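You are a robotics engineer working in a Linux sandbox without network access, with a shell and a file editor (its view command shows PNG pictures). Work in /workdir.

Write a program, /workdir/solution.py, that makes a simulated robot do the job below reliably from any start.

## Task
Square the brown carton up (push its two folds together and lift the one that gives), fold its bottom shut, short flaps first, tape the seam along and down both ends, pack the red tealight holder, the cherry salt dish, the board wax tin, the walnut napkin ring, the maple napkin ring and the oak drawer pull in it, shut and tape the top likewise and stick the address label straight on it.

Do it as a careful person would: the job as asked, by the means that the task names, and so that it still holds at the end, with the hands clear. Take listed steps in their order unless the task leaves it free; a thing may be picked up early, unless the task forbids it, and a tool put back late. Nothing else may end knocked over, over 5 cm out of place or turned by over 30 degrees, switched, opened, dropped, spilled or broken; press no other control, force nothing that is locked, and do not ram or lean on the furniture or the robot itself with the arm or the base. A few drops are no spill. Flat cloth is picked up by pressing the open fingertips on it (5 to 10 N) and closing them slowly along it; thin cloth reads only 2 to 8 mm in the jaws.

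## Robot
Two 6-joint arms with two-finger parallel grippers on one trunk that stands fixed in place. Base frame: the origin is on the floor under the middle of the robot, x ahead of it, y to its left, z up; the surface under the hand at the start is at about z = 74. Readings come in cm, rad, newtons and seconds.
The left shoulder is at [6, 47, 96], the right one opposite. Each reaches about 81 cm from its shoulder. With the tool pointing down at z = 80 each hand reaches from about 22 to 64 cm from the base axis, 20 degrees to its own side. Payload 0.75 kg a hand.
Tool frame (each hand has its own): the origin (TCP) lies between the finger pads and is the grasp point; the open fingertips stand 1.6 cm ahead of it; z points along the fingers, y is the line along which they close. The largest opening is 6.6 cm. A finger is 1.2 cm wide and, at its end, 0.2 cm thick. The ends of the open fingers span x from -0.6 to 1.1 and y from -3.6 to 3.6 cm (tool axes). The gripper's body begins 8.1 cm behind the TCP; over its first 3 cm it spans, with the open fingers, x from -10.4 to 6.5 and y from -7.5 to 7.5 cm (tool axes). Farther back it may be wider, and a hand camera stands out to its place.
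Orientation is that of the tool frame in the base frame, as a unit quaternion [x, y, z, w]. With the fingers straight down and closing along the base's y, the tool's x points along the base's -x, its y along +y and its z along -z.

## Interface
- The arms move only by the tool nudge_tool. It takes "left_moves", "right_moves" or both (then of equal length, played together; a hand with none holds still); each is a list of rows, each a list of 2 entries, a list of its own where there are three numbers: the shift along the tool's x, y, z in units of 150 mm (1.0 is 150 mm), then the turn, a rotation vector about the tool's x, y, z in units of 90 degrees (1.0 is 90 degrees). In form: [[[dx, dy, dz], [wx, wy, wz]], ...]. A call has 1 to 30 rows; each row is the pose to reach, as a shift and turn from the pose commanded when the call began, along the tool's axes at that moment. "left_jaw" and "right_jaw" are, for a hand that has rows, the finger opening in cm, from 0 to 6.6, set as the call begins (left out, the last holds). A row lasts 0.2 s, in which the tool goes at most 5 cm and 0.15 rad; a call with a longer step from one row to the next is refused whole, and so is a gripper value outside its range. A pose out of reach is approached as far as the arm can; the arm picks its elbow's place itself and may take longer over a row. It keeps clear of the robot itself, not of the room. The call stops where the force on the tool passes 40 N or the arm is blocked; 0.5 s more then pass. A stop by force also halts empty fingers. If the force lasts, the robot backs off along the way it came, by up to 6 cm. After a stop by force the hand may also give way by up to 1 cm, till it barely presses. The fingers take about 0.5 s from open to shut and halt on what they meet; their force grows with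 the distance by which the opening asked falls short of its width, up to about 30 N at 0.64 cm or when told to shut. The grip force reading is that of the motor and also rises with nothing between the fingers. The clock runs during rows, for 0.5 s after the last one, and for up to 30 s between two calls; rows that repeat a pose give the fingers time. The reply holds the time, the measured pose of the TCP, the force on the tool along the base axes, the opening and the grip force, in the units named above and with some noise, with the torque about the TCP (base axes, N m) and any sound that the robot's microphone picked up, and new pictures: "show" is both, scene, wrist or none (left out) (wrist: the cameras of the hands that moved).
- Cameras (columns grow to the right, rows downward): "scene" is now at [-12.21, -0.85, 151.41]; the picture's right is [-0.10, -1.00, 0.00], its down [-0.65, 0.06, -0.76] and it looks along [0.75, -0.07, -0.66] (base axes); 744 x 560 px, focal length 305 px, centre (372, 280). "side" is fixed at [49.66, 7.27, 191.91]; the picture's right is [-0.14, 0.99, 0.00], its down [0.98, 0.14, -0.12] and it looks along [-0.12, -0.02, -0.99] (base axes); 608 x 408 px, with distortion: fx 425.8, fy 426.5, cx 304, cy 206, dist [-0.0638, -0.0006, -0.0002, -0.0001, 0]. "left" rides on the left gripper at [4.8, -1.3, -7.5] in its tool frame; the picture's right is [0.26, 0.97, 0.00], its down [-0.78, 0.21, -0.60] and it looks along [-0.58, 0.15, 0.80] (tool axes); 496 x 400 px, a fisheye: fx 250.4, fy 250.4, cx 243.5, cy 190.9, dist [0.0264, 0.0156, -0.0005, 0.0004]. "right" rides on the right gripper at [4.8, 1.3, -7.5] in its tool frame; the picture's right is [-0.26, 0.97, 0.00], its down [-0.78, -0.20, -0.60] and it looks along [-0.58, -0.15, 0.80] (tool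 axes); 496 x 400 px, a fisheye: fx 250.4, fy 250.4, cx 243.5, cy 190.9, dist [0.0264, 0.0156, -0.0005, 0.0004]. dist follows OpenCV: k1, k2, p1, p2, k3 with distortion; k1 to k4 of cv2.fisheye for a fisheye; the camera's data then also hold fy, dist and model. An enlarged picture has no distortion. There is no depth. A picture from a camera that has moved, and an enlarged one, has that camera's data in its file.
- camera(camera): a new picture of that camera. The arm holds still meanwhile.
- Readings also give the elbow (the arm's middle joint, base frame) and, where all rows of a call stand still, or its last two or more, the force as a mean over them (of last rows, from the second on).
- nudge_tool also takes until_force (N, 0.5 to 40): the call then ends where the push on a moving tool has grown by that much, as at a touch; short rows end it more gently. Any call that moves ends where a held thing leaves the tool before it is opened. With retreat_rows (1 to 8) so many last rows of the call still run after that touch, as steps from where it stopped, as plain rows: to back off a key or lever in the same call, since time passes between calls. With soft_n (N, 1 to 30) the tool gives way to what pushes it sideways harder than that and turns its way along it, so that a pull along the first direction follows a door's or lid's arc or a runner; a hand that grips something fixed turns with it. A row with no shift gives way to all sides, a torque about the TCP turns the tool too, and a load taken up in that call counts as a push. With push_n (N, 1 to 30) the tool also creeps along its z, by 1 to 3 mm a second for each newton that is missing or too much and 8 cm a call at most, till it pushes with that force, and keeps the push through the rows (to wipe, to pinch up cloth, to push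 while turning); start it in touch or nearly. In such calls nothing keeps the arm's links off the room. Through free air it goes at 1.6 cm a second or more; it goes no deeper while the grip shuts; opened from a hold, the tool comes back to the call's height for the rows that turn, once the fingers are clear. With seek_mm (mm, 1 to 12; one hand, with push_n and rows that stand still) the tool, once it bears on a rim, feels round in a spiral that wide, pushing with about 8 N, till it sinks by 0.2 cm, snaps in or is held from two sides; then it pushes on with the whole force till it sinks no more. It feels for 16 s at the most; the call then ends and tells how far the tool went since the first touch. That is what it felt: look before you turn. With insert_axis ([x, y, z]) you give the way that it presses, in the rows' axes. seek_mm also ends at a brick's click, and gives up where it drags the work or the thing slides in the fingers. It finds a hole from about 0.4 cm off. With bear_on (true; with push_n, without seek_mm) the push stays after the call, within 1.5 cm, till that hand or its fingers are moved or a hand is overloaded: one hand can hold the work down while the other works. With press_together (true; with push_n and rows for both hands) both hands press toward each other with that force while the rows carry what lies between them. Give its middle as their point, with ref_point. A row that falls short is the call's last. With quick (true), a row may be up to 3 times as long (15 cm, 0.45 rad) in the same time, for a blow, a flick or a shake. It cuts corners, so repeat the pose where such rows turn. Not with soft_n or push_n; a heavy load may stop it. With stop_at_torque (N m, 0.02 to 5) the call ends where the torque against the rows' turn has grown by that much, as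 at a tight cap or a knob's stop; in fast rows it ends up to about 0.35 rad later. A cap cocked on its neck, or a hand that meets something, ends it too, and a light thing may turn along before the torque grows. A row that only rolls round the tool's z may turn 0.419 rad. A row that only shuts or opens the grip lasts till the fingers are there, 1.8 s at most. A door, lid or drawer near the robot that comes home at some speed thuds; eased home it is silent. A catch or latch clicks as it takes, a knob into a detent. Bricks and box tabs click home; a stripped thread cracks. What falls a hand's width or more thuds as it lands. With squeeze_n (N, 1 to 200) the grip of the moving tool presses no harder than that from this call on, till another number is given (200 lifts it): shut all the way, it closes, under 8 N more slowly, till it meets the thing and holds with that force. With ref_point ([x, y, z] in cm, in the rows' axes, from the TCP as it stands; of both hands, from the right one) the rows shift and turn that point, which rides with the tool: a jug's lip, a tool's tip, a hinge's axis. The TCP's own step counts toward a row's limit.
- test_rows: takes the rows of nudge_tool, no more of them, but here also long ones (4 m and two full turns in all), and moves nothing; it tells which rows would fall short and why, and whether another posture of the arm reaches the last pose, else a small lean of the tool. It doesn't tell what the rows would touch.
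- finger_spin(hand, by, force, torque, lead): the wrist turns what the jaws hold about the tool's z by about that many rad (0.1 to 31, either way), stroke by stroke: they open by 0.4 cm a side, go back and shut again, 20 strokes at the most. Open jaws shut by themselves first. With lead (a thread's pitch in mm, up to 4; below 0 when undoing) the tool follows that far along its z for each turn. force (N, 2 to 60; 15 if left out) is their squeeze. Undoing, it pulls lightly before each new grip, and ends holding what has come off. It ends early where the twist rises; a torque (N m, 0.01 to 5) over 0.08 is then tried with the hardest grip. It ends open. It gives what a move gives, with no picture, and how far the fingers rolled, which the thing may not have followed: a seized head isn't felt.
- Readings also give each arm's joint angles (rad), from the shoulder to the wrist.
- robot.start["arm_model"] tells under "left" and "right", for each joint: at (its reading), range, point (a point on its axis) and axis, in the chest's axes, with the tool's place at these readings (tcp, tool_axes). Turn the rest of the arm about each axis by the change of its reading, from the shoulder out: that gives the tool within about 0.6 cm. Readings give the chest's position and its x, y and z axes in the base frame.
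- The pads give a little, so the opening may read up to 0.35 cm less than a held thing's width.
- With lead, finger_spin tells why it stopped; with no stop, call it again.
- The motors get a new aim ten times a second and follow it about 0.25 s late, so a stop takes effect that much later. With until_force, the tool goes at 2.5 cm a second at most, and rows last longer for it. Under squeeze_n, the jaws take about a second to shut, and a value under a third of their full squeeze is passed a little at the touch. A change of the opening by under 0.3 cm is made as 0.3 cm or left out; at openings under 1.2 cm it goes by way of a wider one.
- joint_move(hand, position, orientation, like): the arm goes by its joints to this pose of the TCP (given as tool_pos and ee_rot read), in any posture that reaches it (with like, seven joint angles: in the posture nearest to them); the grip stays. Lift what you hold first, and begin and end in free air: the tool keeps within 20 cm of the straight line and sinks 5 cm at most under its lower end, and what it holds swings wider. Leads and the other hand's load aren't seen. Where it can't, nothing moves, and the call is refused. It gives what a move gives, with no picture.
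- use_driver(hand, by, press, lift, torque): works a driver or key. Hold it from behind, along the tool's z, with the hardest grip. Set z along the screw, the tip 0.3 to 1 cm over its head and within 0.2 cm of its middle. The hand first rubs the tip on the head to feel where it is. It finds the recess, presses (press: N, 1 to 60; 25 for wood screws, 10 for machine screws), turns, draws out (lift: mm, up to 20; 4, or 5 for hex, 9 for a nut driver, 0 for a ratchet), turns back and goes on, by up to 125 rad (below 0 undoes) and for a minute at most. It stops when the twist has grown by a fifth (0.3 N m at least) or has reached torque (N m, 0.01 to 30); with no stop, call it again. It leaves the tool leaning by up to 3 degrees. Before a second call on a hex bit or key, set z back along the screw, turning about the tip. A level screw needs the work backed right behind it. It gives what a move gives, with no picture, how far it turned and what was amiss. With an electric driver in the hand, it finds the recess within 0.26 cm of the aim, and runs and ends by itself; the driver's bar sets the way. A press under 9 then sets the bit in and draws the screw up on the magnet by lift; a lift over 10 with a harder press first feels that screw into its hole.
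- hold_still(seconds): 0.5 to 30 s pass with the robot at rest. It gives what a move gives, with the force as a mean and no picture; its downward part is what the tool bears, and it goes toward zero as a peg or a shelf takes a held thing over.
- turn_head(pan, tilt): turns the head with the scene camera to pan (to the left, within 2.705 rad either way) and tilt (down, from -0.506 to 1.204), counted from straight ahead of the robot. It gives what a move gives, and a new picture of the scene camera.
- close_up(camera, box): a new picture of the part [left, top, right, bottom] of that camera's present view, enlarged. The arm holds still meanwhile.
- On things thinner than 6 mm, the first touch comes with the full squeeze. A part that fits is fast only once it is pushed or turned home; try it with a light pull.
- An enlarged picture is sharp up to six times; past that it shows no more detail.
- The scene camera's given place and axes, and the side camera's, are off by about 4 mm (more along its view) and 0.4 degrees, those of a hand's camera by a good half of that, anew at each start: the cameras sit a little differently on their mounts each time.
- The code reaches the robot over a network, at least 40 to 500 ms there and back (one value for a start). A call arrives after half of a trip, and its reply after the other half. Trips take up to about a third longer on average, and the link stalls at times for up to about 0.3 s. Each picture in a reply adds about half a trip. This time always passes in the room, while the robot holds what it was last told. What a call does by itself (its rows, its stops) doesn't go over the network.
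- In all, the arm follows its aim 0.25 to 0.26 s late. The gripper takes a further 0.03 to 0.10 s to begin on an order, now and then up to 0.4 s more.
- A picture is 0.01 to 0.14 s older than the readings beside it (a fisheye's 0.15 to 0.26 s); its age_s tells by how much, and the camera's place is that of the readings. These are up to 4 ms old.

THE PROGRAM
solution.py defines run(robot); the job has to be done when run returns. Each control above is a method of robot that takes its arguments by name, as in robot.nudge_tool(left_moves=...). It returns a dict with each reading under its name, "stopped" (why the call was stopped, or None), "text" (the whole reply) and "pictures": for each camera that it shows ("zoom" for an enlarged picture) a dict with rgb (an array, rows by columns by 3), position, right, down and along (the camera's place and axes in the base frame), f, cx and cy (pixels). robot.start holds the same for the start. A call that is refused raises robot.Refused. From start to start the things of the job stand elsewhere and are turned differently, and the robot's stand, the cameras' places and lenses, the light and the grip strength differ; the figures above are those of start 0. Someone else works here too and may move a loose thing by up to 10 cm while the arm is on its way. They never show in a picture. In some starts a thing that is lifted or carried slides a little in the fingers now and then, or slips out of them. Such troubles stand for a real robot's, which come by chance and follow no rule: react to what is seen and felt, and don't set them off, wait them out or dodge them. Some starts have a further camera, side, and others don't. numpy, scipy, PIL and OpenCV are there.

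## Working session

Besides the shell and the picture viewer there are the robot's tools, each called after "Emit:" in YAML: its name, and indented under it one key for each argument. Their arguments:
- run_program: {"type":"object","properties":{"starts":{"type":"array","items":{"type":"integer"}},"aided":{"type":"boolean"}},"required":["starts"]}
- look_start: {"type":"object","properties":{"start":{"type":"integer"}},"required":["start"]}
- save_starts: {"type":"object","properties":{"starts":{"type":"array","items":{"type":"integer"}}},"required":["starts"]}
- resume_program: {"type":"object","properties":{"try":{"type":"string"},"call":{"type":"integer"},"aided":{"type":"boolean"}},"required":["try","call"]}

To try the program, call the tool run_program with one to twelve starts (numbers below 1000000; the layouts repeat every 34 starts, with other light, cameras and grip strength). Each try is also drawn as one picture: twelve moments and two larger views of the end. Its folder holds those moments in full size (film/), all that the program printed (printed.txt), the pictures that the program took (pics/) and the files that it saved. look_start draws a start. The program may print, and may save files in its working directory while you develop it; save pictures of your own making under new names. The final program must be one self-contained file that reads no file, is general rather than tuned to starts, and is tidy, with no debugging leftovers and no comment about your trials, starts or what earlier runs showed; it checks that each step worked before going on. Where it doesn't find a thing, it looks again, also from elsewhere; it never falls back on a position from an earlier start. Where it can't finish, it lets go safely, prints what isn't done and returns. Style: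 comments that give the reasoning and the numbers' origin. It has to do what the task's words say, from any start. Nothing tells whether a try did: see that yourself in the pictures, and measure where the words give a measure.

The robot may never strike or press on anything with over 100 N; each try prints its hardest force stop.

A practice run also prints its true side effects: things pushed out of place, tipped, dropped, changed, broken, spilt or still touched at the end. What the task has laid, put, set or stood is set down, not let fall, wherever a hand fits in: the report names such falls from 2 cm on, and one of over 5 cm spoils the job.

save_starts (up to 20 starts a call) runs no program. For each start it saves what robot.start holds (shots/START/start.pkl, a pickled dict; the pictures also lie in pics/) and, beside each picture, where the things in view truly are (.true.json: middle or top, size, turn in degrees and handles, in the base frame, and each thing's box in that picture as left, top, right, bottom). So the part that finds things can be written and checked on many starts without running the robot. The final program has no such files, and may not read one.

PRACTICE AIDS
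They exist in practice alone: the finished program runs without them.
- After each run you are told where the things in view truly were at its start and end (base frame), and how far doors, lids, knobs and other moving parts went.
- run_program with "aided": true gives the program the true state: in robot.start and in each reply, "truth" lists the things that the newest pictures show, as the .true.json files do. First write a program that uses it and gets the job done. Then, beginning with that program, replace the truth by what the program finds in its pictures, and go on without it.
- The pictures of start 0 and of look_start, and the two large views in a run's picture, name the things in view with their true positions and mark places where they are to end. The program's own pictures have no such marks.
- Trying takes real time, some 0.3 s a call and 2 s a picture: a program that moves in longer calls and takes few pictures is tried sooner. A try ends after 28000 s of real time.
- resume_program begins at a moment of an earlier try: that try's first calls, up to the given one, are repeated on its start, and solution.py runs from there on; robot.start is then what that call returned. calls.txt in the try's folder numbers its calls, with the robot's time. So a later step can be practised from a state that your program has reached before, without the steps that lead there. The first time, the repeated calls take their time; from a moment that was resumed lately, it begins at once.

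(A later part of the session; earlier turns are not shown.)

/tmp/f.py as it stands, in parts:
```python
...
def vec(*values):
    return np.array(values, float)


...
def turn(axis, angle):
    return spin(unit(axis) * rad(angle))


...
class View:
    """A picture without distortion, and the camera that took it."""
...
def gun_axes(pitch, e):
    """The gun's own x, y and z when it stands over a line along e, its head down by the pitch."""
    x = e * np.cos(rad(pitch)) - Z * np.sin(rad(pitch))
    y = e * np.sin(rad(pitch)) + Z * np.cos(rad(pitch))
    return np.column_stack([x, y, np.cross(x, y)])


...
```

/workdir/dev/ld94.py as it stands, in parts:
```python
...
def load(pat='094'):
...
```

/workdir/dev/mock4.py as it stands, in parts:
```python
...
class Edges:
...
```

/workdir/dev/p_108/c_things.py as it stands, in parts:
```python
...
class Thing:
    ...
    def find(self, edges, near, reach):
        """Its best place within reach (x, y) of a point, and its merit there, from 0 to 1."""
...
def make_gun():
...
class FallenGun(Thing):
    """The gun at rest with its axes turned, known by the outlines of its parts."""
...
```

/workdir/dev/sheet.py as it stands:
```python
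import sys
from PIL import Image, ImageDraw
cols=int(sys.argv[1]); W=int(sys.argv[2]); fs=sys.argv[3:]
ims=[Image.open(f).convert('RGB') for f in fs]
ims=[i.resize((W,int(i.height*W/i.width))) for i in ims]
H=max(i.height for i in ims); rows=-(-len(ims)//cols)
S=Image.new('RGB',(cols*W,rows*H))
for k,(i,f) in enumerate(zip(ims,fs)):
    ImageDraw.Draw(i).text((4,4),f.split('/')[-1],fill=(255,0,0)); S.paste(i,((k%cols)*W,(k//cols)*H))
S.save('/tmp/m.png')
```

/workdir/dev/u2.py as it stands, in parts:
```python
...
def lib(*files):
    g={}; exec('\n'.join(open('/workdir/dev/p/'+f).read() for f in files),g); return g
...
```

```bash
cd /workdir; cat dev/p/a_core.py
```

```text
"""Makes up a folding carton with two arms: square, shut, tape, pack, shut, tape, label.

Lengths are in cm, forces in N, and angles in degrees unless a name says otherwise. A pose is
(position, rotation matrix) of a TCP in the base frame. A third entry, where there is one, is the
force that the work is expected to put on the tool there.
"""
import itertools
from contextlib import suppress
from functools import partial

import cv2
import numpy as np
from scipy import ndimage
from scipy.optimize import least_squares
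from scipy.spatial import Delaunay
from scipy.spatial.transform import Rotation

X, Y, Z = np.eye(3)
NONE = np.zeros(3)
rad, deg = np.radians, np.degrees
TABLE = 74.0  # height of the work top, from the task's words; the fingertips check it by touch
DECK_FRONT, DECK_TOP = 18.0, 83.0  # the robot's own deck, on which the arms stand


class Trouble(Exception):
    """A step did not come out as it should."""


class Halted(Trouble):
    """The robot cut a move short, or would have had to."""


# ---------------------------------------------------------------------------------------------
# Geometry
# ---------------------------------------------------------------------------------------------

def vec(*values):
    return np.array(values, float)


def unit(v):
    return np.asarray(v, float) / np.linalg.norm(v)


def spin(rotation_vector):
    return Rotation.from_rotvec(rotation_vector).as_matrix()


def spin_of(R):
    return Rotation.from_matrix(R).as_rotvec()


def turn(axis, angle):
    return spin(unit(axis) * rad(angle))


def heading(angle):
    """The level unit vector at this angle from the base's x."""
    return vec(np.cos(rad(angle)), np.sin(rad(angle)), 0)


def azimuth(v):
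    return float(deg(np.arctan2(v[1], v[0])))


def level(v):
    return vec(v[0], v[1], 0)


def left_of(v):
    return vec(-v[1], v[0], 0)


def wrap(angle, period=360):
    return (angle + period / 2) % period - period / 2


def frame_zx(z, x):
    """Tool axes with the fingers along z and the tool's x as near to x as may be."""
    z = unit(z)
    x = unit(x - z * (x @ z))
    return np.column_stack([x, np.cross(z, x), z])


def frame_zy(z, y):
    return frame_zx(z, np.cross(y, z))


def leaning(*leans):
    """Direction of fingers that point down while the wrist leans by (way, angle) pairs."""
    return -unit(Z + sum(np.tan(rad(angle)) * way for way, angle in leans))


DOWN = frame_zy(-Z, Y)
TIP = vec(0, 0, 1.6)  # the fingertips in the tool frame


def tip_at(point, R, force=NONE):
    """The pose that puts the fingertips at a point."""
    return point - R @ TIP, R, force


# ---------------------------------------------------------------------------------------------
# The arms
# ---------------------------------------------------------------------------------------------

def about_y(a):
    return np.array([[np.cos(a), 0, np.sin(a)], [0, 1, 0], [-np.sin(a), 0, np.cos(a)]])


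def about_z(a):
    return np.array([[np.cos(a), -np.sin(a), 0], [np.sin(a), np.cos(a), 0], [0, 0, 1]])


class Arm:
    """Kinematics of one arm, how it gives under load, and what it was last told.

    Joint angles are in rad, without the third entry of the readings, which never moves. "Read"
    poses are those of the robot's interface, "true" ones have the calibration applied.
    """

    # Links and joint ranges as in robot.start["arm_model"]; the upper arm is cranked by BEND.
    UPPER, FORE, HAND, BEND = 30.59, 30.0, 20.0, 0.1974
    REACH = 60.0  # from the shoulder to the wrist, with the elbow still bent by 16 degrees
    LOW = vec(-3.054, -1.815, 0.035, -3.054, -1.8326, -3.054)
    HIGH = vec(3.054, 1.2217, 3.107, 3.054, 2.199, 3.054)
    # The servos of this arm type: give per N m, dead band of their friction and standing bias.
    # Friction grows by 0.55 of the give that the weight causes. The last joint's give includes
    # that of the fingers.
    GIVE = rad([0.5, 0.14, 0.14, 1.0, 0.4, 4.0])
    DEAD = rad([0.1, 0.23, 0.2, 0.18, 0.22, 0.17])
    BIAS = rad([0, 0.2, -0.14, 0, 0, -0.1])

    def __init__(self, name, side):
        self.name, self.side = name, side
        self.shoulder = vec(6, 47 * side, 96)
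        self.calibrate(np.zeros(11))
        self.load = []        # (force, point in the tool frame) of what the hand carries
        self.push_at = TIP    # where the expected force of a pose acts
        self.aim = None       # true pose aimed at, with its expected force
        self.sent = None      # read pose last commanded: the rows of the next call start from it
        self.q = None         # joint angles of the aim
        self.jaw = None       # opening last asked for
        self.slack = np.zeros(6)  # -1..1: on which side of its dead band each joint stands

    def calibrate(self, errors):
        """Takes six joint zero errors, the base's shift and the base's tilt about x and y."""
        self.errors = errors
        self.zero, self.shift = errors[:6], errors[6:9]
        self.tilt = spin(vec(errors[9], errors[10], 0))

    def chain(self, q):
        """Read TCP, tool axes, elbow, wrist and the joints' axes at these angles."""
        waist = about_z(-self.side * q[0])
        elbow = self.shoulder + waist @ about_y(q[1] + self.BEND)[:, 2] * self.UPPER
        fore = waist @ about_y(q[1] + q[2])
        wrist = elbow + fore[:, 2] * self.FORE
        rolled = fore @ about_z(-self.side * q[3])
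        R = rolled @ about_y(q[4]) @ about_z(-self.side * q[5])
        axes = [-self.side * Z, waist[:, 1], waist[:, 1], -self.side * fore[:, 2], rolled[:, 1],
                -self.side * R[:, 2]]
        return wrist + R[:, 2] * self.HAND, R, elbow, wrist, axes

    def true_pose(self, q):
        p, R = self.chain(q + self.zero)[:2]
        return self.shoulder + self.shift + self.tilt @ (p - self.shoulder), self.tilt @ R

    def postures(self, p, R):
        """The joint angles within range that give a true pose: the wrist flipped or not."""
        R = self.tilt.T @ R
        w = self.tilt.T @ (p - self.shift - self.shoulder) - R[:, 2] * self.HAND
        cosine = (w @ w - self.UPPER ** 2 - self.FORE ** 2) / (2 * self.UPPER * self.FORE)
        if abs(cosine) > 1:
            return []
        bend = np.arccos(cosine)
        lean = np.arctan2(np.hypot(w[0], w[1]), w[2]) - np.arctan2(
            self.FORE * np.sin(bend), self.UPPER + self.FORE * cosine)
        waist = np.arctan2(w[1], w[0])
        M = (about_z(waist) @ about_y(lean + bend)).T @ R
        found = []
        for s in (1, -1):
            q = vec(-self.side * waist, lean - self.BEND, bend + self.BEND,
                    -self.side * np.arctan2(s * M[1, 2], s * M[0, 2]),
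                    s * np.arccos(np.clip(M[2, 2], -1, 1)),
                    -self.side * np.arctan2(s * M[2, 1], -s * M[2, 0]))
            q = wrap(q - self.zero, 2 * np.pi)
            if np.all(q >= self.LOW) and np.all(q <= self.HIGH):
                found.append(q)
        return found

    def posture(self, p, R, like=None, bend=0):
        """Of those, the one with the wrist bent down (1) or up (-1), else the most like some angles."""
        like = self.q if like is None else like
        found = self.postures(p, R)
        if not found:
            raise Halted(f"the {self.name} hand can't reach {np.round(p)}")
        return min(found, key=lambda q: (q[4] * bend < 0, np.abs(q - like).sum()))

    def within_reach(self, pose):
        """The pose, leant toward the shoulder about its point of work if the wrist is too far out."""
        p, R = pose[:2]
        pivot = p + R @ self.push_at
        wrist, shoulder = p - R[:, 2] * self.HAND - pivot, self.shoulder + self.shift - pivot
        # Low down, the shoulder's stop leaves less reach: the elbow has to bend to get there.
        below = np.arccos(unit(wrist - shoulder)[2]) - (self.HIGH[1] + self.BEND + self.zero[1] - 0.02)
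        reach = min(self.REACH, (self.UPPER + self.FORE) * np.cos(max(below, 0)))
        a, b = np.linalg.norm(wrist), np.linalg.norm(shoulder)
        angles = np.arccos(np.clip([wrist @ shoulder / (a * b),
                                    (a * a + b * b - reach ** 2) / (2 * a * b)], -1, 1))
        if angles[0] <= angles[1]:
            return pose
        lean = turn(np.cross(wrist, shoulder), min(deg(angles[0] - angles[1]), 35))
        return (pivot + lean @ (p - pivot), lean @ R) + tuple(pose[2:])

    def ease(self, *poses):
        """Degrees from the nearest joint stop, or from a straight elbow or wrist, along poses."""
        way = []
        for pose in poses:
            found = [q for q in self.postures(*pose[:2]) if q[4] > 0]
            if not found or (way and np.abs(found[0] - way[-1]).max() > 1.5):  # a wrist would flip
                return -90
            way += found
        q = np.array(way)
        return deg(min((q - self.LOW).min(), (self.HIGH - q).min(), q[:, 2].min() - self.BEND,
                       np.abs(q[:, 4]).min() - 0.1))

    def torques(self, q, force=NONE):
        """Joint torques in N m: from the weights (link masses in kg), and from a force."""
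        p, R, elbow, wrist, axes = self.chain(q)
        hubs = [self.shoulder, self.shoulder, elbow, wrist, wrist, wrist]
        links = [(0.8, 0.3 * self.shoulder + 0.7 * elbow, 1), (0.75, (elbow + wrist) / 2, 2),
                 (0.12, wrist + 3 * R[:, 2], 4), (0.75, wrist + R @ vec(-1, 0, 10), 5)]
        weights = [(-9.81 * mass * Z, at, last) for mass, at, last in links]
        weights += [(weight, p + R @ at, 5) for weight, at in self.load]

        def total(forces):
            F, at, last = (np.array(column) for column in zip(*forces))
            moments = np.cross(at[None] - np.array(hubs)[:, None], F[None])
            borne = last[None] >= np.arange(6)[:, None]
            return np.einsum('jki,ji,jk->j', moments, np.array(axes), borne) / 100

        return total(weights), total([(force, p + R @ self.push_at, 5)])

    def command_for(self, q, force=NONE):
        """The angles to ask for, so that the soft joints come to rest at q."""
        weight, push = self.torques(q, force)
        friction = self.DEAD + 0.55 * np.abs(weight) * self.GIVE
        return q - (weight + push) * self.GIVE - self.BIAS + self.slack * friction


class Body:
    """The robot, moved in true coordinates and with the give of its joints allowed for."""

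    ROW_SHIFT, ROW_TURN, ROWS = 4.9, 0.148, 30  # just inside the limits of nudge_tool

    def __init__(self, robot):
        self.robot = robot
        self.reading = self.start = robot.start
        self.left, self.right = Arm('left', 1), Arm('right', -1)
        self.arms = (self.left, self.right)
        for arm in self.arms:
            arm.q = self.angles(arm)
            arm.aim = self.pose(arm) + (NONE,)
            arm.sent = arm.chain(arm.q)[:2]

    def call(self, control, **arguments):
        try:
            reply = getattr(self.robot, control)(**arguments)
        except self.robot.Refused as refusal:
            raise Halted(f'{control} was refused: {refusal}') from refusal
        if 'left_tool_pos' in reply:
            self.reading = reply
        return reply

    def angles(self, arm):
        return np.delete(np.array(self.reading[arm.name + '_joint angles'], float), 2)

    def joints(self, arm):
        """The angles, and what the finer reading of the position adds to them."""
        q = self.angles(arm)
        return q, np.array(self.reading[arm.name + '_tool_pos']) - arm.chain(q)[0]

    def pose(self, arm):
        """True pose now."""
        q, fine = self.joints(arm)
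        p, R = arm.true_pose(q)
        return p + fine, R

    def lag(self, arm):
        """How far the hand stands from its aim: what it touches shows in this."""
        return self.pose(arm)[0] - arm.aim[0]

    def opening(self, arm):
        return self.reading[arm.name + '_gripper_width']

    def wait(self, seconds):
        self.call('hold_still', seconds=seconds)

    def anchor(self, arm):
        """Sends the hand to its aim again by an absolute move; the rows of later calls build on it."""
        asked = arm.command_for(arm.q)
        p, R = arm.chain(asked)[:2]
        reply = self.call('joint_move', hand=arm.name, position=p.tolist(),
                          orientation=Rotation.from_matrix(R).as_quat().tolist(),
                          like=np.insert(asked, 2, 0).tolist())
        arm.sent = p, R
        if reply['stopped']:
            self.halt(reply['stopped'])

    @staticmethod
    def arc(arm, pose, bend=1):
        """A way to a pose that is even in the joints, so that it may change the wrist's bend."""
        goal = arm.posture(*arm.within_reach(pose)[:2], bend=bend)
        return list(np.linspace(arm.q, goal, int(np.abs(goal - arm.q).max() / 0.11) + 2)[1:])

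    def move(self, left=None, right=None, step=4.0, twist=0.12, hold=0, **options):
        """Takes one hand or both through poses or joint angles, by step cm and twist rad to a row."""
        ways = {arm: [way] if isinstance(way, tuple) else list(way)
                for arm, way in zip(self.arms, (left, right)) if way is not None}
        rows = self.plan(ways, step, twist)
        rows += rows[-1:] * hold
        for first in range(0, len(rows), self.ROWS):
            batch = rows[first:first + self.ROWS]
            for arm in ways:
                p0, R0 = arm.sent
                arm.jaw = options.get(arm.name + '_jaw', arm.jaw)
                options[arm.name + '_moves'] = [
                    [(R0.T @ (p - p0) / 15).tolist(), (spin_of(R0.T @ R) / (np.pi / 2)).tolist()]
                    for p, R in (row[arm][0] for row in batch)]
            reply = self.call('nudge_tool', **options)
            for arm in ways:
                arm.sent, arm.aim, arm.q, arm.slack = batch[-1][arm]
            if reply['stopped']:
                self.halt(reply['stopped'])
            if 'out of reach' in reply['text']:
                self.halt('a hand fell short of its way')
        if any(np.abs(self.angles(arm) - arm.q).max() > 1.5 for arm in ways):
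            self.halt('a wrist has flipped')

    def plan(self, ways, step, twist):
        """Rows as {arm: (read pose to ask for, aim, its angles, slack)}."""
        def between(a, b, share):
            pose = (a[0] + (b[0] - a[0]) * share, a[1] @ spin(spin_of(a[1].T @ b[1]) * share))
            return pose + tuple(f + (g - f) * share for f, g in zip(a[2:], b[2:]))

        def parts(pairs, shift, angle):
            need = [1e-6]
            for a, b in pairs:
                need += [np.linalg.norm(b[0] - a[0]) / shift,
                         np.linalg.norm(spin_of(a[1].T @ b[1])) / angle]
                # The softest way to push gives 1 cm for about 4 N.
                need += [np.linalg.norm(g - f) / 4 / shift for f, g in zip(a[2:], b[2:])]
            return int(np.ceil(max(need) - 1e-7))

        last = {arm: (arm.sent, arm.aim, arm.q, arm.slack) for arm in ways}
        before = {arm: arm.slack for arm in ways}
        rows = []
        try:
            for index in range(max(map(len, ways.values()))):
                legs, jointed = {}, {}
                for arm, way in ways.items():
                    goal = way[min(index, len(way) - 1)]
                    if not isinstance(goal, tuple):
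                        jointed[arm], goal = (last[arm][2], goal), arm.true_pose(goal)
                    legs[arm] = (last[arm][1], (goal + (NONE,))[:3])
                count = parts(legs.values(), step, twist)
                for i in range(1, count + 1):
                    new = {}
                    for arm, (a, b) in legs.items():
                        was = last[arm][2]
                        if arm in jointed:
                            q = np.average(jointed[arm], axis=0, weights=(count - i, i))
                            aim = arm.true_pose(q) + (NONE,)
                        else:
                            aim = arm.within_reach(between(a, b, i / count))
                            q = arm.posture(*aim[:2], like=was)
                        if np.abs(q - was).max() > 0.9:
                            raise Halted(f'the {arm.name} wrist would flip near {np.round(aim[0])}')
                        # A joint crosses its dead band once it has turned back by about 0.1 deg.
                        arm.slack = np.clip(arm.slack + (q - was) / rad(0.08), -1, 1)
                        new[arm] = (arm.chain(arm.command_for(q, aim[2]))[:2], aim, q, arm.slack)
                    fine = parts([(last[arm][0], new[arm][0]) for arm in ways],
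                                 self.ROW_SHIFT, self.ROW_TURN)
                    rows += [{arm: (between(last[arm][0], new[arm][0], j / fine),) + new[arm][1:]
                              for arm in ways} for j in range(1, fine + 1)]
                    last = new
        finally:
            for arm in ways:
                arm.slack = before[arm]
        return rows

    def shift(self, arm, by, **options):
        self.move(**{arm.name: (arm.aim[0] + by, arm.aim[1])}, **options)

    def go(self, arm, way, **options):
        self.move(**{arm.name: way}, **options)

    def jaws(self, arm, width, rows=4, **options):
        self.move(**{arm.name: arm.aim, arm.name + '_jaw': width}, hold=rows - 1, **options)

    def halt(self, reason):
        """After a stop the robot's aims are no longer ours: start afresh from where it stands."""
        for arm in self.arms:
            arm.q = self.angles(arm)
            arm.aim = self.pose(arm) + (NONE,)
            arm.sent = arm.chain(arm.q)[:2]
        raise Halted(reason)
```

```bash
cd /workdir; sed -n '/^class Edges/,/^def climb/p' dev/p/c_things.py; sed -n '/^class Thing/,/^def make_/p' dev/p/c_things.py; ls runs | tail -12
```

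```text
class Edges:
    """How well strokes in space agree with the edges in a picture.

    A stroke is a pair of points close together on an edge of a thing. Each pixel holds its edge's
    direction as (cos, sin) of twice the angle, so the lighter side doesn't matter. Its length
    levels off toward 1 above the contrast of wood grain, so one strong edge outweighs nothing.
    """

    GRAIN = 0.002  # squared step of the log colour from pixel to pixel that counts half

    def __init__(self, view):
        self.view = view
        down, right = np.gradient(blurred(np.log(view.rgb + 10), 1.0), axis=(0, 1))
        field = np.dstack([(right ** 2 - down ** 2).sum(axis=2), 2 * (right * down).sum(axis=2)])
        field /= np.linalg.norm(field, axis=2, keepdims=True) + self.GRAIN
        field[[0, -1]] = field[:, [0, -1]] = 0
        self.fields = {0: field}

    def leave_out(self, solids):
        """Clears the parts of the picture that convex sets of points cover, with 0.5 cm to spare."""
        mask = np.zeros(self.fields[0].shape[:2], np.uint8)
        for points in solids:
            scale = self.view.scale(points).min()
            if scale > 0:  # wholly ahead of the camera
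                hull = cv2.convexHull(self.view.project(points).round().astype(np.int32))
                cv2.fillConvexPoly(mask, hull, 1)
                cv2.polylines(mask, [hull], True, 1, int(scale) + 1)
        self.fields = {0: self.fields[0] * (1 - mask[..., None])}

    def agreement(self, strokes, blur=0):
        """From -1 to 1 for each stroke; blur, in pixels, lets near misses count."""
        if blur not in self.fields:
            self.fields[blur] = blurred(self.fields[0], blur)
        ends = self.view.project(strokes)
        u, v = np.moveaxis(ends[..., 1, :] - ends[..., 0, :], -1, 0)
        found = sample(self.fields[blur], ends.mean(axis=-2))
        return (found[..., 0] * (v * v - u * u) - found[..., 1] * 2 * u * v) / (u * u + v * v + 1e-9)

    def sweep(self, strokes, shifts, blur):
        """The mean agreement of the strokes at each of many level shifts."""
        middles, ends = strokes.mean(axis=1), self.view.project(strokes)
        u, v = (ends[:, 1] - ends[:, 0]).T
        wanted = np.column_stack([v * v - u * u, -2 * u * v]) / (u * u + v * v + 1e-9)[:, None]
        self.agreement(strokes, blur)
        found = sample(self.fields[blur], self.view.project(middles + shifts[:, None]))
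        return np.einsum('sij,ij->s', found, wanted) / len(strokes)


def level_grid(reach_x, reach_y, step):
    xs, ys = (np.arange(-int(r / step), int(r / step) + 1) * step for r in (reach_x, reach_y))
    return np.array([(x, y, 0) for x in xs for y in ys])


def climb(merit, start, steps, rounds=4):
class Thing:
    """A rigid thing on the table, known by its outline, some marks on it and its tint.

    All points are in the thing's own frame, with z from its foot. A tint is the log of the
    colour less that of the table's wood, as (red - green, blue - green, green).
    """

    enough = 0.4  # the merit from which it counts as seen; stray edges give up to 0.25

    def __init__(self, name, solid, marks, spots, tint, bulk, period=0, foot=0.0):
        self.name, self.solid, self.marks = name, solid, marks
        self.spots, self.tint = np.array(spots, float), vec(*tint)
        self.bulk = bulk      # rounded boxes that contain it: x from, to, y from, to, rounding, top
        self.period = period  # the turn after which it looks the same; 0 if it is round
        self.foot = foot      # height of what it stands on, over the table
        self.place = None     # x, y, yaw where it was last seen

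    def at(self, points, place=None):
        place = self.place if place is None else place
        return placed(np.asarray(points, float), *place) + self.foot * Z

    def own(self, points, place):
        return (points - self.at(NONE, place)) @ about_z(rad(place[2]))

    def points(self, place=None):
        marks = self.marks.reshape(-1, 3)
        return self.at(marks if self.solid is None else np.concatenate([self.solid, marks]), place)

    def distance(self, points):
        """From each of the points to the thing; below 0 inside it."""
        own = self.own(points, self.place)
        gaps = []
        for x0, x1, y0, y1, rounding, top in self.bulk:
            beyond = np.maximum((x0, y0) - own[..., :2], own[..., :2] - (x1, y1))
            aside = np.linalg.norm(np.maximum(beyond, 0), axis=-1) + np.minimum(beyond.max(axis=-1), 0)
            aside, above = aside - rounding, own[..., 2] - top
            gaps.append(np.where((aside > 0) & (above > 0), np.hypot(aside, above),
                                 np.maximum(aside, above)))
        return np.min(gaps, axis=0)

    def strokes(self, view, place):
        marks = self.at(self.marks, place)
        if self.solid is None:
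            return marks
        return np.concatenate([silhouette(view, self.at(self.solid, place)), marks])

    def likeness(self, view, points):
        """How well the tint fits, from 0 to 1. Light and shade count less than hue."""
        off = (sample(view.tints(), view.project(points)) - self.tint) / vec(0.11, 0.11, 0.45)
        return np.exp(-0.5 * np.sum(off ** 2, axis=-1)).mean(axis=-1)

    def find(self, edges, near, reach):
        """Its best place within reach (x, y) of a point, and its merit there, from 0 to 1."""
        view, shifts = edges.view, level_grid(*reach, 0.7)
        blur = round(0.3 * view.scale(vec(*near[:2], TABLE)))
        leads = []
        for yaw in np.arange(0, self.period, 5) if self.period else [0]:
            place = (*near[:2], yaw)
            likeness = self.likeness(view, self.at(self.spots, place) + shifts[:, None])
            likely = np.argsort(likeness)[-max(300, np.sum(likeness > 0.7)):]
            scores = edges.sweep(self.strokes(view, place), shifts[likely], blur) * likeness[likely]
            leads += [(scores[i], *(near[:2] + shifts[likely[i], :2]), yaw)
                      for i in np.argsort(scores)[-3:]]
        found = [self.traced(edges, lead[1:]) for lead in sorted(leads)[-3:]]
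        return max(((place, fit * np.sqrt(self.likeness(view, self.at(self.spots, place))))
                    for place, fit in found), key=lambda pair: pair[1])

    def traced(self, edges, place, stages=((3, 0.4), (1, 0.1))):
        """The nearby place that suits the edges best, by stages of (blur, step), and its fit."""
        for blur, step in stages:
            own = self.own(self.strokes(edges.view, place), place)
            place, _ = climb(lambda at: edges.agreement(self.at(own, at), blur).mean(), place,
                             [step, step, 5 * step * bool(self.period)], 3)
        return place, edges.agreement(self.at(own, place)).mean()


BOARD = 1.2  # the goods wait on a board this thick
NO_STROKES = np.zeros((0, 2, 3))


def ring_of_spots(radius, z):
    return circle(z * Z, radius, count=10).mean(axis=1)


class Ware(Thing):
    """One of the goods, made of convex parts on an upright axis.

    After a fall it may rest upside down or on its side, that is, tilted about its y.
    """

    def __init__(self, name, parts, radii, tint, period=0, side=90, under=None):
        """Takes the radii of a circle and of the tint on its top, its tilt on its side, and the
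        tint of the rest of it if that differs.
        """
        super().__init__(name, None, NO_STROKES, [], tint, [], period, BOARD)
        self.make = parts, radii, (tint, under or tint), period
        self.tilts = (0, 180, side)
        self.resting(0)

    def resting(self, tilt):
        parts, (mark, spot), tints, period = self.make
        R, points = about_y(rad(tilt)), np.concatenate(parts)
        _, radius, top = points.max(axis=0)
        shift = -vec(R[0, 2] * top / 2, 0, (points @ R[2]).min())
        self.parts = [part @ R.T + shift for part in parts]
        self.solid, self.on_side = np.concatenate(self.parts), tilt % 180 > 0
        sole = cv2.convexHull(points[points[:, 2] == 0, :2].astype(np.float32))[:, 0] @ [X, Y]
        self.ends = [(-R[:, 2], outline(sole) @ R.T + shift),
                     (R[:, 2], circle(top * Z, mark) @ R.T + shift if mark else NO_STROKES)]
        length, _, height = self.solid.max(axis=0)
        self.spots = ring_of_spots(0.8 if tilt else spot, height - 0.3 * self.on_side)
        self.tint, self.period = vec(*tints[tilt > 0]), 360 if self.on_side else period
        self.bulk = [(-length, length, -radius, radius, 0, height) if self.period
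                     else (0, 0, 0, 0, radius, height)]
        return self

    def upper_part(self):
        return max(self.parts, key=lambda part: part[:, 2].max())

    def strokes(self, view, place):
        """What shows of its parts' outlines, and the marks on the end that faces the camera."""
        camera = self.own(view.position, place)
        parts = sorted(self.parts, key=lambda part: -part.mean(axis=0) @ camera)
        front, *behind = (self.at(part, place) for part in parts)
        strokes = [self.at(marks, place) for way, marks in self.ends if way @ camera > 0]
        for edge in (silhouette(view, part) for part in behind):
            hidden = Delaunay(view.project(front)).find_simplex(view.project(edge[:, 0])) >= 0
            strokes.append(edge[~hidden])
        return np.concatenate(strokes + [silhouette(view, front)])


# Sizes and tints are those of the wares, the gun and the label as the scene camera shows them.
def make_goods():
110_start26
110_start27
110_start32
110_start7
111_start13
111_start15
111_start19
111_start2
111_start20
111_start27
111_start32
111_start7
```

```bash
cd /workdir; cat dev/g2.py | head -50; ls runs/111_start7 runs/111_start7/pics | tail -30; dev/LL 111_start7 | tail -30 | cut -c1-220; sed -n '/def tints/,/^    def /p' dev/p/b_sight.py
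```

```text
from mock4 import *
import json, time; from PIL import Image
np.set_printoptions(precision=1, suppress=True)
d=json.load(open('/workdir/runs/108_start115/pics/'+sorted(f for f in os.listdir('/workdir/runs/108_start115/pics') if f.endswith('scene.json'))[-1])); d['rgb']=np.zeros((560,744,3))
UP=turn(X,180); E=np.eye(3)
CASES=[(13,UP,(66.4,-34.5,203)),(7,E,(68.8,-16.3,108.8)),(2,E,(52.8,-19.9,131.9)),(2,E,(66.6,-16.8,115.5)),(7,E,(59.6,-16.3,125)),(27,E,(69.5,-24.9,153.9)),(19,E,(34.5,-19.3,318.2)),(32,UP,(51.3,-31,172.8)),(20,E,(40.8,-20.6,193.6)),(13,E,(39.7,-17.7,238.4)),(13,E,(39.5,-16,216)),(13,UP,(39.7,-16.1,157)),(7,E,(62.7,-4,89.5)),(7,E,(60.9,-21,242)),(13,E,(60,-15,130)),(7,E,(70.2,-10.9,109)),(13,E,(62,-25,130)),
 (27,UP,(62.3,-28,172)),(32,UP,(71.2,-26,174)),(13,UP,(64,-32.5,165.5)),(2,gun_axes(201,X),(50.4,-18.2,-1)),(20,gun_axes(201,X),(58.6,-28.7,325))]
def one(case):
    n,ax,pl=case; out=[]
    B=fake(n); B.whole=d
    B.carton=Carton([37,-1,-30,90,52,88,52,88,0,0,0,0],ON_FLAPS); t=Taping(B); B.body.tag='tape1'; t.home=B.gun.place.copy()
    G=FallenGun(ax); G.place=vec(*pl)
    def lg(*a):
        if a[0]=='  tow': G.place=G.place+a[1]+(1.5,1.5,0); out.append(' '.join(map(str,a)))
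        if a[0]=='  grips' and max(a[1])<0: out.append(str([float(v) for v in a[1]]))
    g['log']=lg
    t.find_fallen=lambda:G
    def top(gun):
        Taping.topple(t,gun); out.append('topple'); raise Trouble('end')
    def over(gun):
        Taping.turn_gun_over(t,gun); out.append('over'); raise Trouble('end')
    t.topple=top; t.turn_gun_over=over; B.regain=lambda:out.append('REGAIN')
    t0=time.process_time(); l0=t.lack(G,G.place)
    try: t.recover(); out.append('ok')
    except Trouble as x: out.append(str(x))
    return f'{n} {pl} up={ax[2,2]:.0f} lack {l0:.1f} -> {G.place} {time.process_time()-t0:.1f}s | '+' | '.join(out)
if __name__=='__main__':
    from multiprocessing import Pool
    with Pool(2) as p:
        for r in p.imap(one,CASES): print(r)
240_zoom.json
240_zoom.png
242_zoom.json
242_zoom.png
245_zoom.json
245_zoom.png
250_zoom.json
250_zoom.png
252_zoom.json
252_zoom.png
253_zoom.json
253_zoom.png
254_zoom.json
254_zoom.png
257_zoom.json
257_zoom.png
259_zoom.json
259_zoom.png
264_zoom.json
264_zoom.png
266_zoom.json
266_zoom.png
267_zoom.json
267_zoom.png
269_zoom.json
269_zoom.png
271_zoom.json
271_zoom.png
273_zoom.json
273_zoom.png
    def tints(self):
        """Each pixel's tint (see Thing). Most of a picture of the work top is wood or card."""
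        if self.tinted is None:
            tone = np.log(blurred(self.rgb, 1.0) + 10)
            tone = np.dstack([tone[..., 0] - tone[..., 1], tone[..., 2] - tone[..., 1], tone[..., 1]])
            wooden = (tone[..., 0] > 0.03) & (tone[..., 0] < 0.3) & (tone[..., 1] < -0.12)
            self.tinted = tone - np.median(tone[wooden] if wooden.any() else tone[0], axis=0)
        return self.tinted

    def shows(self, pixels, margin=2):ls: cannot access 'runs/111_start7_*': No such file or directory
```

```bash
cd /workdir; cat dev/LL; tail -25 runs/111_start7/log.txt | cut -c1-260; ls runs/111_start7; python3 - <<'E'
import pickle
d=pickle.load(open('/workdir/runs/111_start7/pics.pkl','rb')) if __import__('os').path.exists('/workdir/runs/111_start7/pics.pkl') else None
print(type(d), len(d) if d else 0)
E
```

```text
#!/bin/bash
# logs of all starts of run(s) $1 ; $2 = grep pattern
cd /workdir; for d in $(ls -d runs/$1_* | sort -V); do echo "#### $d"; grep -E "${2:-.}" $d/log.txt | cut -c1-${3:-200}; done
  [161] (-16, 6, 72, 0, 0): roller -16.8,0.5,5.7 rigid -16.3,0.3,6.0 p74 lean 5 lag -0.0,-0.0,-0.1 w 2.21 M 0.10 H -2.0,-0.2,-2.9  f90 b90 C 35.6,-1.9,13.1 y-31 
  [163] beside: roller 17.1,-15.1,-14.8 rigid 18.0,-15.5,-13.8 p53 lean 8 lag -0.2,-0.1,0.0 w 2.18 M 0.21 H -1.8,0.2,-3.0  f90 b90 C 35.6,-1.9,13.1 y-31 
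  [174] seen 35.7,-1.3,-30.3,90.0 [90 90 90 90] fit 0.42 | C 35.5,-1.7,13.1 y-31 t90 w91 b l93 rnan f90 bnan
  end [7 6 6 6 7 7 7 7 7 7 7 7 7 7 7 7 7]
  seam [0 1 0 0 1 0 1 1 1 1 1 1]
  end [4 4 4 4 4 4 4 4 4 4 4 4 4 4 4 4 4]
== tape1 at call 179
  spot tape gun 3.0 [ 48.2 -27.9 350.5] 0.89
  gun [ 48.2 -27.9 350.5] [0 0 0]
  spot tape gun 3.0 [ 48.2 -27.9 350.5] 0.58
  [186] gun gripped: r lag -0.1,0.1,0.0 w 2.18 | C 35.7,-1.8,13.1 y-31 t90 w91
  [187] stands: roller 34.2,-16.2,-14.5 rigid 35.9,-17.6,-13.3 p53 lean 9 lag -0.0,0.1,0.0 w 2.18 M 0.16 H -2.2,0.3,-3.3  f90 b90 C 35.7,-1.8,13.1 y-31 
  [188] beside: roller 17.1,-15.3,-14.5 rigid 18.6,-16.7,-13.3 p52 lean 8 lag -0.2,-0.1,-0.2 w 2.18 M 0.35 H -2.3,0.3,-3.2  f90 b90 C 35.7,-1.8,13.1 y-31 
DROP 0.54
RETRY gun slipped 191
  [195] seen 35.1,1.9,-26.0,90.0 [90 90 90 90] fit 0.43 | C 34.9,1.2,13.1 y-27 t90 w91 b l93 rnan f90 b90
  [208] seen 35.1,1.9,-25.8,90.0 [90 90 90 90] fit 0.45 | C 34.9,1.2,13.1 y-27 t90 w91 b l93 rnan f90 b90
RETRY [217] the fallen tape gun can't be seen ['slide_home', 'recover', 'find_fallen']
[217] x | l tip=24.7,44.2,102.3 e=-0.3,0.2,-0.1 F=0,-1,0 w=0.0 | r tip=24.9,-43.9,102.4 e=-0.1,0.1,0.0 F=3,1,0 w=6.6
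C 34.9,1.2,13.1 y-27 t90 w91 b l93 rnan f90 b90
  [221] seen 35.1,1.9,-25.8,90.0 [90 90 90 90] fit 0.44 | C 34.9,1.2,13.1 y-27 t90 w91 b l93 rnan f90 b90
RETRY [230] the fallen tape gun can't be seen ['slide_home', 'recover', 'find_fallen']
[230] x | l tip=24.7,44.2,102.3 e=-0.3,0.2,-0.1 F=1,-1,0 w=0.0 | r tip=24.9,-43.9,102.4 e=-0.1,0.1,-0.0 F=2,0,2 w=6.6
C 34.9,1.2,13.1 y-27 t90 w91 b l93 rnan f90 b90
LOST 230
calls.txt
ck_seen.pkl
ck_square.pkl
ck_stand.pkl
ck_tape1.pkl
film
film.png
log.txt
moves.pkl
pics
pics.pkl
places.txt
printed.txt
solution.py
views.pkl
<class 'dict'> 4
```

```bash
cd /workdir; grep -i gun runs/111_start7/places.txt | cut -c1-300; python3 - <<'E'
import pickle,json
d=pickle.load(open('/workdir/runs/111_start7/pics.pkl','rb'))
print({k:(type(v),len(v) if hasattr(v,'__len__') else v) for k,v in d.items()})
v=pickle.load(open('/workdir/runs/111_start7/views.pkl','rb'))
print(type(v), len(v))
for n in (266,267,269,271,273):
    j=json.load(open(f'/workdir/runs/111_start7/pics/{n}_zoom.json')); print(n,{k:j[k] for k in ('position','along','f')})
E
head -30 dev/mock4.py; sed -n 1,60p dev/p/b_sight.py
```

```text
{'front': 23.5, 'back': 69.0, 'tape gun': [47.6, -27.7, 350.0], 'board of goods': [55.38, 34.93, 170.12], 'address label': [47.65, -45.85, 355.12], 'red tealight holder': [58.22, 25.63, 79.62], 'cherry salt dish': [52.58, 44.25, 0.0], 'board wax tin': [49.55, 27.13, 0.0], 'walnut napkin ring': [61.2
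{'n': (<class 'int'>, 4), 'reading': (<class 'dict'>, 21), 'truth': (<class 'dict'>, 11), 'now': (<class 'list'>, 11)}
<class 'dict'> 15
266 {'position': [-12.51, -0.01, 150.67], 'along': [0.6976, -0.0005, -0.7165], 'f': 655.4}
267 {'position': [-12.51, -0.01, 150.67], 'along': [0.6976, -0.0005, -0.7165], 'f': 1509.4}
269 {'position': [-12.51, -0.01, 150.67], 'along': [0.6976, -0.0005, -0.7165], 'f': 1217.2}
271 {'position': [-12.51, -0.01, 150.67], 'along': [0.6976, -0.0005, -0.7165], 'f': 730.3}
273 {'position': [23.52, -35.02, 107.59], 'along': [0.5745, 0.1617, -0.8024], 'f': 214.6}
"""kinematic dry run of the whole job: python3 mock4.py [layouts] ; W=x,y,yaw env forces the work place"""
from u2 import *
import traceback,re; from lay2 import allthings
FILES=sorted(f for f in os.listdir('/workdir/dev/p') if f[1]=='_' and f.endswith('.py'))
g=lib(*FILES); globals().update(g)
for k in set(re.findall(r'\b(log\w*)\(',''.join(open('/workdir/dev/p/'+f).read() for f in FILES)))-{'log1p'}: g[k]=lambda *a,**k:''
class Dev: shots=[]; seen={'red tape gun':{'centre':0}}
g['Dev']=Dev
SKIP=('hands','reach','rise','fly','run','roll','go','move','plan','shift','jaws','<listcomp>','<genexpr>','press','release','arc','posture','swing')
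def where(st): return [f.name for f in st if f.filename=='<string>' and f.name not in SKIP][-1:]
class MB(Body):
    def tip(s,arm): return arm.aim[0]
    def __init__(s):
        s.left,s.right=s.arms=Arm('left',1),Arm('right',-1); s.heard=[]; s.reading={'right_grasp_force':float(os.environ.get('G',21))}; s.held=5; s.rec=[]; s.tag=''; s.w={'left':6.6,'right':6.6}; s.calls=0
        for a in s.arms: a.q=a.posture(*park(a),like=np.zeros(6),bend=1); a.aim=park(a)+(NONE,); a.sent=a.chain(a.q)[:2]
    def call(s,c,**k): s.calls+=1; return dict(stopped=None,text='')
    def joints(s,a): return a.q,NONE
    def angles(s,a): return a.q
    def opening(s,a): return max(s.w[a.name],{"tape1":2.17*(a.name=='right'),"tape2":2.17*(a.name=='right'),"home":2.17,"pack":s.held,"stand":.3}.get(s.tag,0))
    def move(s,*a,**k):
        for h in s.w: s.w[h]=k.get(h+'_jaw',s.w[h])
        return Body.move(s,*a,**k)
    def plan(s,ways,*a):
        rows=Body.plan(s,ways,*a); tag=s.tag+'.'+''.join(where(traceback.extract_stack()))
        for r in rows: s.rec.append((tag,{a:(r[a][1:3] if a in r else (a.aim,a.q))+(s.w[a.name],a.torques(r[a][2])[0][1]*(r[a][3][1]<0) if a in r and a.load else 0) for a in s.arms},list(r),s.bench.carton,s.gone[:]))
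        return rows
def fake(n):
    T=allthings(n); B=Bench(MB()); B.body.bench=B; B.body.gone=[]; B.front=28 if n in (1,5,8,9) or n>11 else 23.5; B.back=72; B.card_end=float(os.environ.get('CE',-33))
    pl=lambda k,off=vec(0,0,0),d=0:np.r_[(vec(*T[k]['centre'])+about_z(rad(T[k]['yaw']))@off)[:2],T[k]['yaw']+d]
    for w in B.goods: w.place=pl(w.name) if w.name in T else vec(99,99,0)


# ---------------------------------------------------------------------------------------------
# Pictures
# ---------------------------------------------------------------------------------------------

class View:
    """A picture without distortion, and the camera that took it."""

    def __init__(self, picture, mount=np.zeros(6)):
        self.rgb = np.asarray(picture['rgb'], np.float32)
        self.size = vec(*self.rgb.shape[1::-1])
        self.f, self.centre = picture['f'], vec(picture['cx'], picture['cy'])
        self.given = vec(*picture['position']), np.array(
            [picture['right'], picture['down'], picture['along']], float)
        self.tinted = None
        self.remount(mount)

    def remount(self, mount):
        """Corrects the camera by a shift and a rotation vector in its own axes."""
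        position, axes = self.given
        self.position, self.axes = position + mount[:3] @ axes, spin(mount[3:]).T @ axes

    def carried(self, read, true):
        """Moves the camera along with a hand, from that hand's read pose to its true one."""
        R = true[1] @ read[1].T
        self.position, self.axes = true[0] + R @ (self.position - read[0]), self.axes @ R.T
        return self

    def project(self, points):
        local = (np.asarray(points, float) - self.position) @ self.axes.T
        return self.centre + self.f * local[..., :2] / local[..., 2:]

    def scale(self, point):
        """Pixels to the cm at a point."""
        return self.f / ((point - self.position) @ self.axes[2])

    def tints(self):
        """Each pixel's tint (see Thing). Most of a picture of the work top is wood or card."""
        if self.tinted is None:
            tone = np.log(blurred(self.rgb, 1.0) + 10)
            tone = np.dstack([tone[..., 0] - tone[..., 1], tone[..., 2] - tone[..., 1], tone[..., 1]])
            wooden = (tone[..., 0] > 0.03) & (tone[..., 0] < 0.3) & (tone[..., 1] < -0.12)
            self.tinted = tone - np.median(tone[wooden] if wooden.any() else tone[0], axis=0)
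        return self.tinted

    def shows(self, pixels, margin=2):
        return np.all((pixels >= margin) & (pixels <= self.size - 1 - margin), axis=-1)


def sample(image, pixels):
    """The image's values at any array of (column, row)."""
    pixels = np.asarray(pixels, np.float32)
    flat = pixels.reshape(-1, 2)
    padded = np.resize(flat, (len(flat) // 512 + 1, 512, 2))  # remap wants a modest 2-D map
    values = cv2.remap(image, padded, None, cv2.INTER_LINEAR, borderMode=cv2.BORDER_REPLICATE)
    return values.reshape(-1, *image.shape[2:])[:len(flat)].reshape(
        pixels.shape[:-1] + image.shape[2:])
```

```bash
cd /workdir; python3 dev/sheet.py 2 620 runs/111_start7/pics/271_zoom.png runs/111_start7/pics/273_zoom.png; cat runs/111_start7/places.txt | cut -c1-900; tail -3 runs/111_start7/printed.txt | cut -c1-600
```

```text
{'front': 23.5, 'back': 69.0, 'tape gun': [47.6, -27.7, 350.0], 'board of goods': [55.38, 34.93, 170.12], 'address label': [47.65, -45.85, 355.12], 'red tealight holder': [58.22, 25.63, 79.62], 'cherry salt dish': [52.58, 44.25, 0.0], 'board wax tin': [49.55, 27.13, 0.0], 'walnut napkin ring': [61.23, 42.73, 0.0], 'maple napkin ring': [51.08, 35.7, 0.0], 'oak drawer pull': [59.8, 34.2, 0.0]}
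The carton is packed, taped and labelled.
The tape gun has left the fingers before it was laid down.
```

View /tmp/m.png

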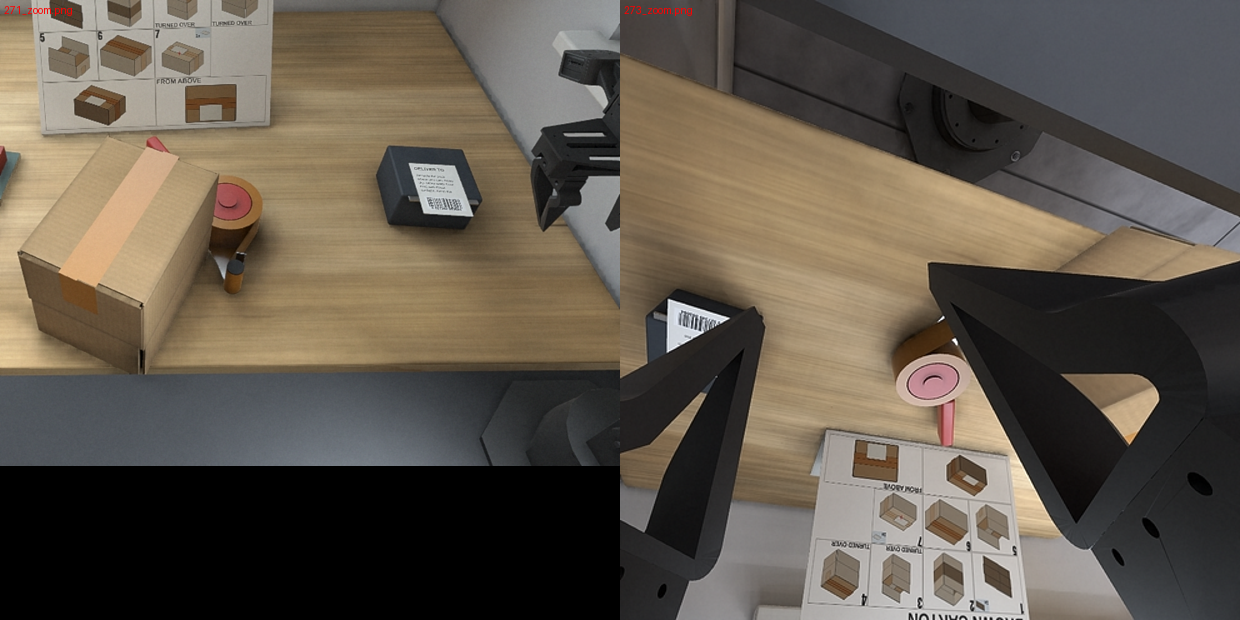

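```bash
cd /workdir/dev; sed -n '/^def make_gun/,/^class FallenGun/p' p/c_things.py; cat > /tmp/fg.py <<'E'
import sys; sys.path.insert(0,'/workdir/dev')
from mock4 import *
import json, glob, pickle; from PIL import Image
np.set_printoptions(precision=1, suppress=True)
def load(f):
    d=json.load(open(f[:-4]+'.json')); d['rgb']=np.array(Image.open(f).convert('RGB')); return View(d)
for f in sys.argv[1:]:
    v=load(f); e=Edges(v)
    G=make_gun(); p,m=G.find(e,vec(52,-22),(28,46)); out=[f'plain {p} {m:.2f}']
    for ax in (np.eye(3), turn(X,180), *(gun_axes(q,X) for q in (-7,130,201))):
        G=FallenGun(ax); p,m=G.find(e,vec(52,-22),(28,46)); out.append(f'{p} {m:.2f}')
    print(f.split('/')[-3],f.split('/')[-1],' | '.join(out))
E
OMP_NUM_THREADS=1 python3 /tmp/fg.py /workdir/runs/111_start7/pics/{266,267,269,271}_zoom.png
```

```text
def make_gun():
    marks = np.concatenate([circle(5.3 * Z, 3.75), circle(5.3 * Z, 5.4),
                            circle(ROLLER + 2.5 * Z, 1.22, count=10)])
    spots = list(ring_of_spots(2.5, 5.3)) + [(x, -2.6, 4.5) for x in range(-17, -7, 2)]
    bulk = [(0, 0, 0, 0, 5.4, 5.8), (5, 10, -6, -2, 2, 5.8), (-18, -5, -2.6, -2.6, 1.2, 4.7),
            (-7, -4, -2, 2, 0, 0.5)]
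    return Thing('tape gun', HANDLE, marks, spots, RED, bulk, 360)


class FallenGun(Thing):Traceback (most recent call last):
  File "/tmp/fg.py", line 9, in <module>
    G=make_gun(); p,m=G.find(e,vec(52,-22),(28,46)); out=[f'plain {p} {m:.2f}']
                      ~~~~~~^^^^^^^^^^^^^^^^^^^^^^^
  File "<string>", line 894, in find
AttributeError: 'NoneType' object has no attribute 'scale'
```

```bash
cd /workdir/dev; sed -n 30,50p mock4.py | cut -c1-220; cat > /tmp/fg.py <<'E'
import sys,os; sys.path.insert(0,'/workdir/dev')
from u2 import *
FILES=sorted(f for f in os.listdir('/workdir/dev/p') if f[1]=='_' and f.endswith('.py'))
g=lib(*FILES); globals().update(g)
import json, glob, pickle; from PIL import Image
np.set_printoptions(precision=1, suppress=True)
def load(f):
    d=json.load(open(f[:-4]+'.json')); d['rgb']=np.array(Image.open(f).convert('RGB')); return g['View'](d)
for f in sys.argv[1:]:
    v=load(f); e=g['Edges'](v)
    G=make_gun(); p,m=G.find(e,vec(52,-22),(28,46)); out=[f'plain {p} {m:.2f}']
    for ax in (np.eye(3), turn(X,180), *(gun_axes(q,X) for q in (-7,130,201))):
        G=FallenGun(ax); p,m=G.find(e,vec(52,-22),(28,46)); out.append(f'{p} {m:.2f}')
    print(f.split('/')[-3],f.split('/')[-1],' | '.join(out))
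E
OMP_NUM_THREADS=1 python3 /tmp/fg.py /workdir/runs/111_start7/pics/{266,267,269,271}_zoom.png
```

```text
    for w in B.goods: w.place=pl(w.name) if w.name in T else vec(99,99,0)
    B.board.place=pl('order board') if 'order board' in T else np.r_[np.mean([w.place[:2] for w in B.goods if w.place[0]<99],axis=0),T['red tealight holder']['yaw']+90]
    B.label.place=pl('address label',d=90); B.gun.place=pl('red tape gun',vec(3.5,.9,0)) if 'red tape gun' in T else vec(B.label.place[0]-6,B.label.place[1]+20,0)
    if os.path.exists(f'/workdir/dev/fronts/{n}'):
        d=eval(open(f'/workdir/dev/fronts/{n}').read()); B.front,B.back=d['front'],d['back']
        for t in [B.gun,B.board,B.label]+B.goods: t.place=vec(*d[t.name])
    B.carton=Carton(list(pl('brown carton',8*X))+FLAT); B.spot=B.spot_ware=B.hand_view=lambda *a,**k:None; B.see_carton=lambda *a,**k:Edges(None)
    B.all=B.goods[:]; return B
Squaring.feel_table=lambda s:(s.reach(s.fold_poses(s.carton,(.6,1.8),10),left_jaw=0,right_jaw=0),s.hands([s.fold_poses(s.carton,(.6,1.8),.3)]),1)
Squaring.squeeze=lambda s,h:(s.hands([s.fold_poses(s.carton,(0,0),.3)]),1)
_pick=Packing.pick
def pick(s,ware,*a): s.body.held=np.ptp(ware.upper_part()[:,1]); s.body.gone.append(ware); return _pick(s,ware,*a)
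Packing.pick=pick
class Edges:
    view=None
    def __init__(s,v): pass
g['Edges']=Edges; Thing.traced=lambda s,*a:(s.place,1); Taping.measure_gun=lambda s:None; Taping.seam_taped=Taping.end_taped=lambda *a:True; Folding.short_flaps_down=lambda s:True; Taping.slide_home=lambda s:(s.slide_gun
def panel_gap(c,P):
    q=c.panels(); a,b=q[:,1]-q[:,0],q[:,3]-q[:,0]; d=P[:,None]-q[:,0]
    s=np.clip((d*a).sum(-1)/(a*a).sum(-1),0,1); t=np.clip((d*b).sum(-1)/(b*b).sum(-1),0,1)
    return np.linalg.norm(d-s[...,None]*a-t[...,None]*b,axis=-1).min()-0.17
111_start7 266_zoom.png plain [ 55.1  24.5 104.8] 0.04 | [ 27.5   9.5 278.5] 0.07 | [ 47.5 -13.3 150.5] 0.07 | [ 36.8  10.7 245.2] 0.06 | [ 24.4   8.  130.9] 0.04 | [23.6  7.  47.8] 0.05
111_start7 267_zoom.png plain [ 57.7   1.1 102. ] 0.01 | [ 47.3 -13.3 209.6] 0.09 | [ 47.5 -13.4 150. ] 0.07 | [ 46.  -12.4 299.2] 0.04 | [ 41.2 -16.6 159.9] 0.06 | [ 38.4 -12.8 323.1] 0.05
111_start7 269_zoom.png plain [59.  -1.7 96.9] 0.01 | [ 47.3 -13.3 209.5] 0.09 | [ 47.5 -13.5 149.9] 0.07 | [ 60.9 -12.3  96.8] 0.04 | [ 41.2 -16.8 161. ] 0.06 | [ 78.   -8.4 355.2] 0.01
111_start7 271_zoom.png plain [ 58.2  -4.2 117.1] 0.01 | [ 27.5   9.5 278.5] 0.05 | [ 47.5 -13.4 150.4] 0.06 | [ 29.2   2.9 223.4] 0.05 | [ 36.5 -17.8 173.1] 0.04 | [24.1  7.2 45.2] 0.06
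```

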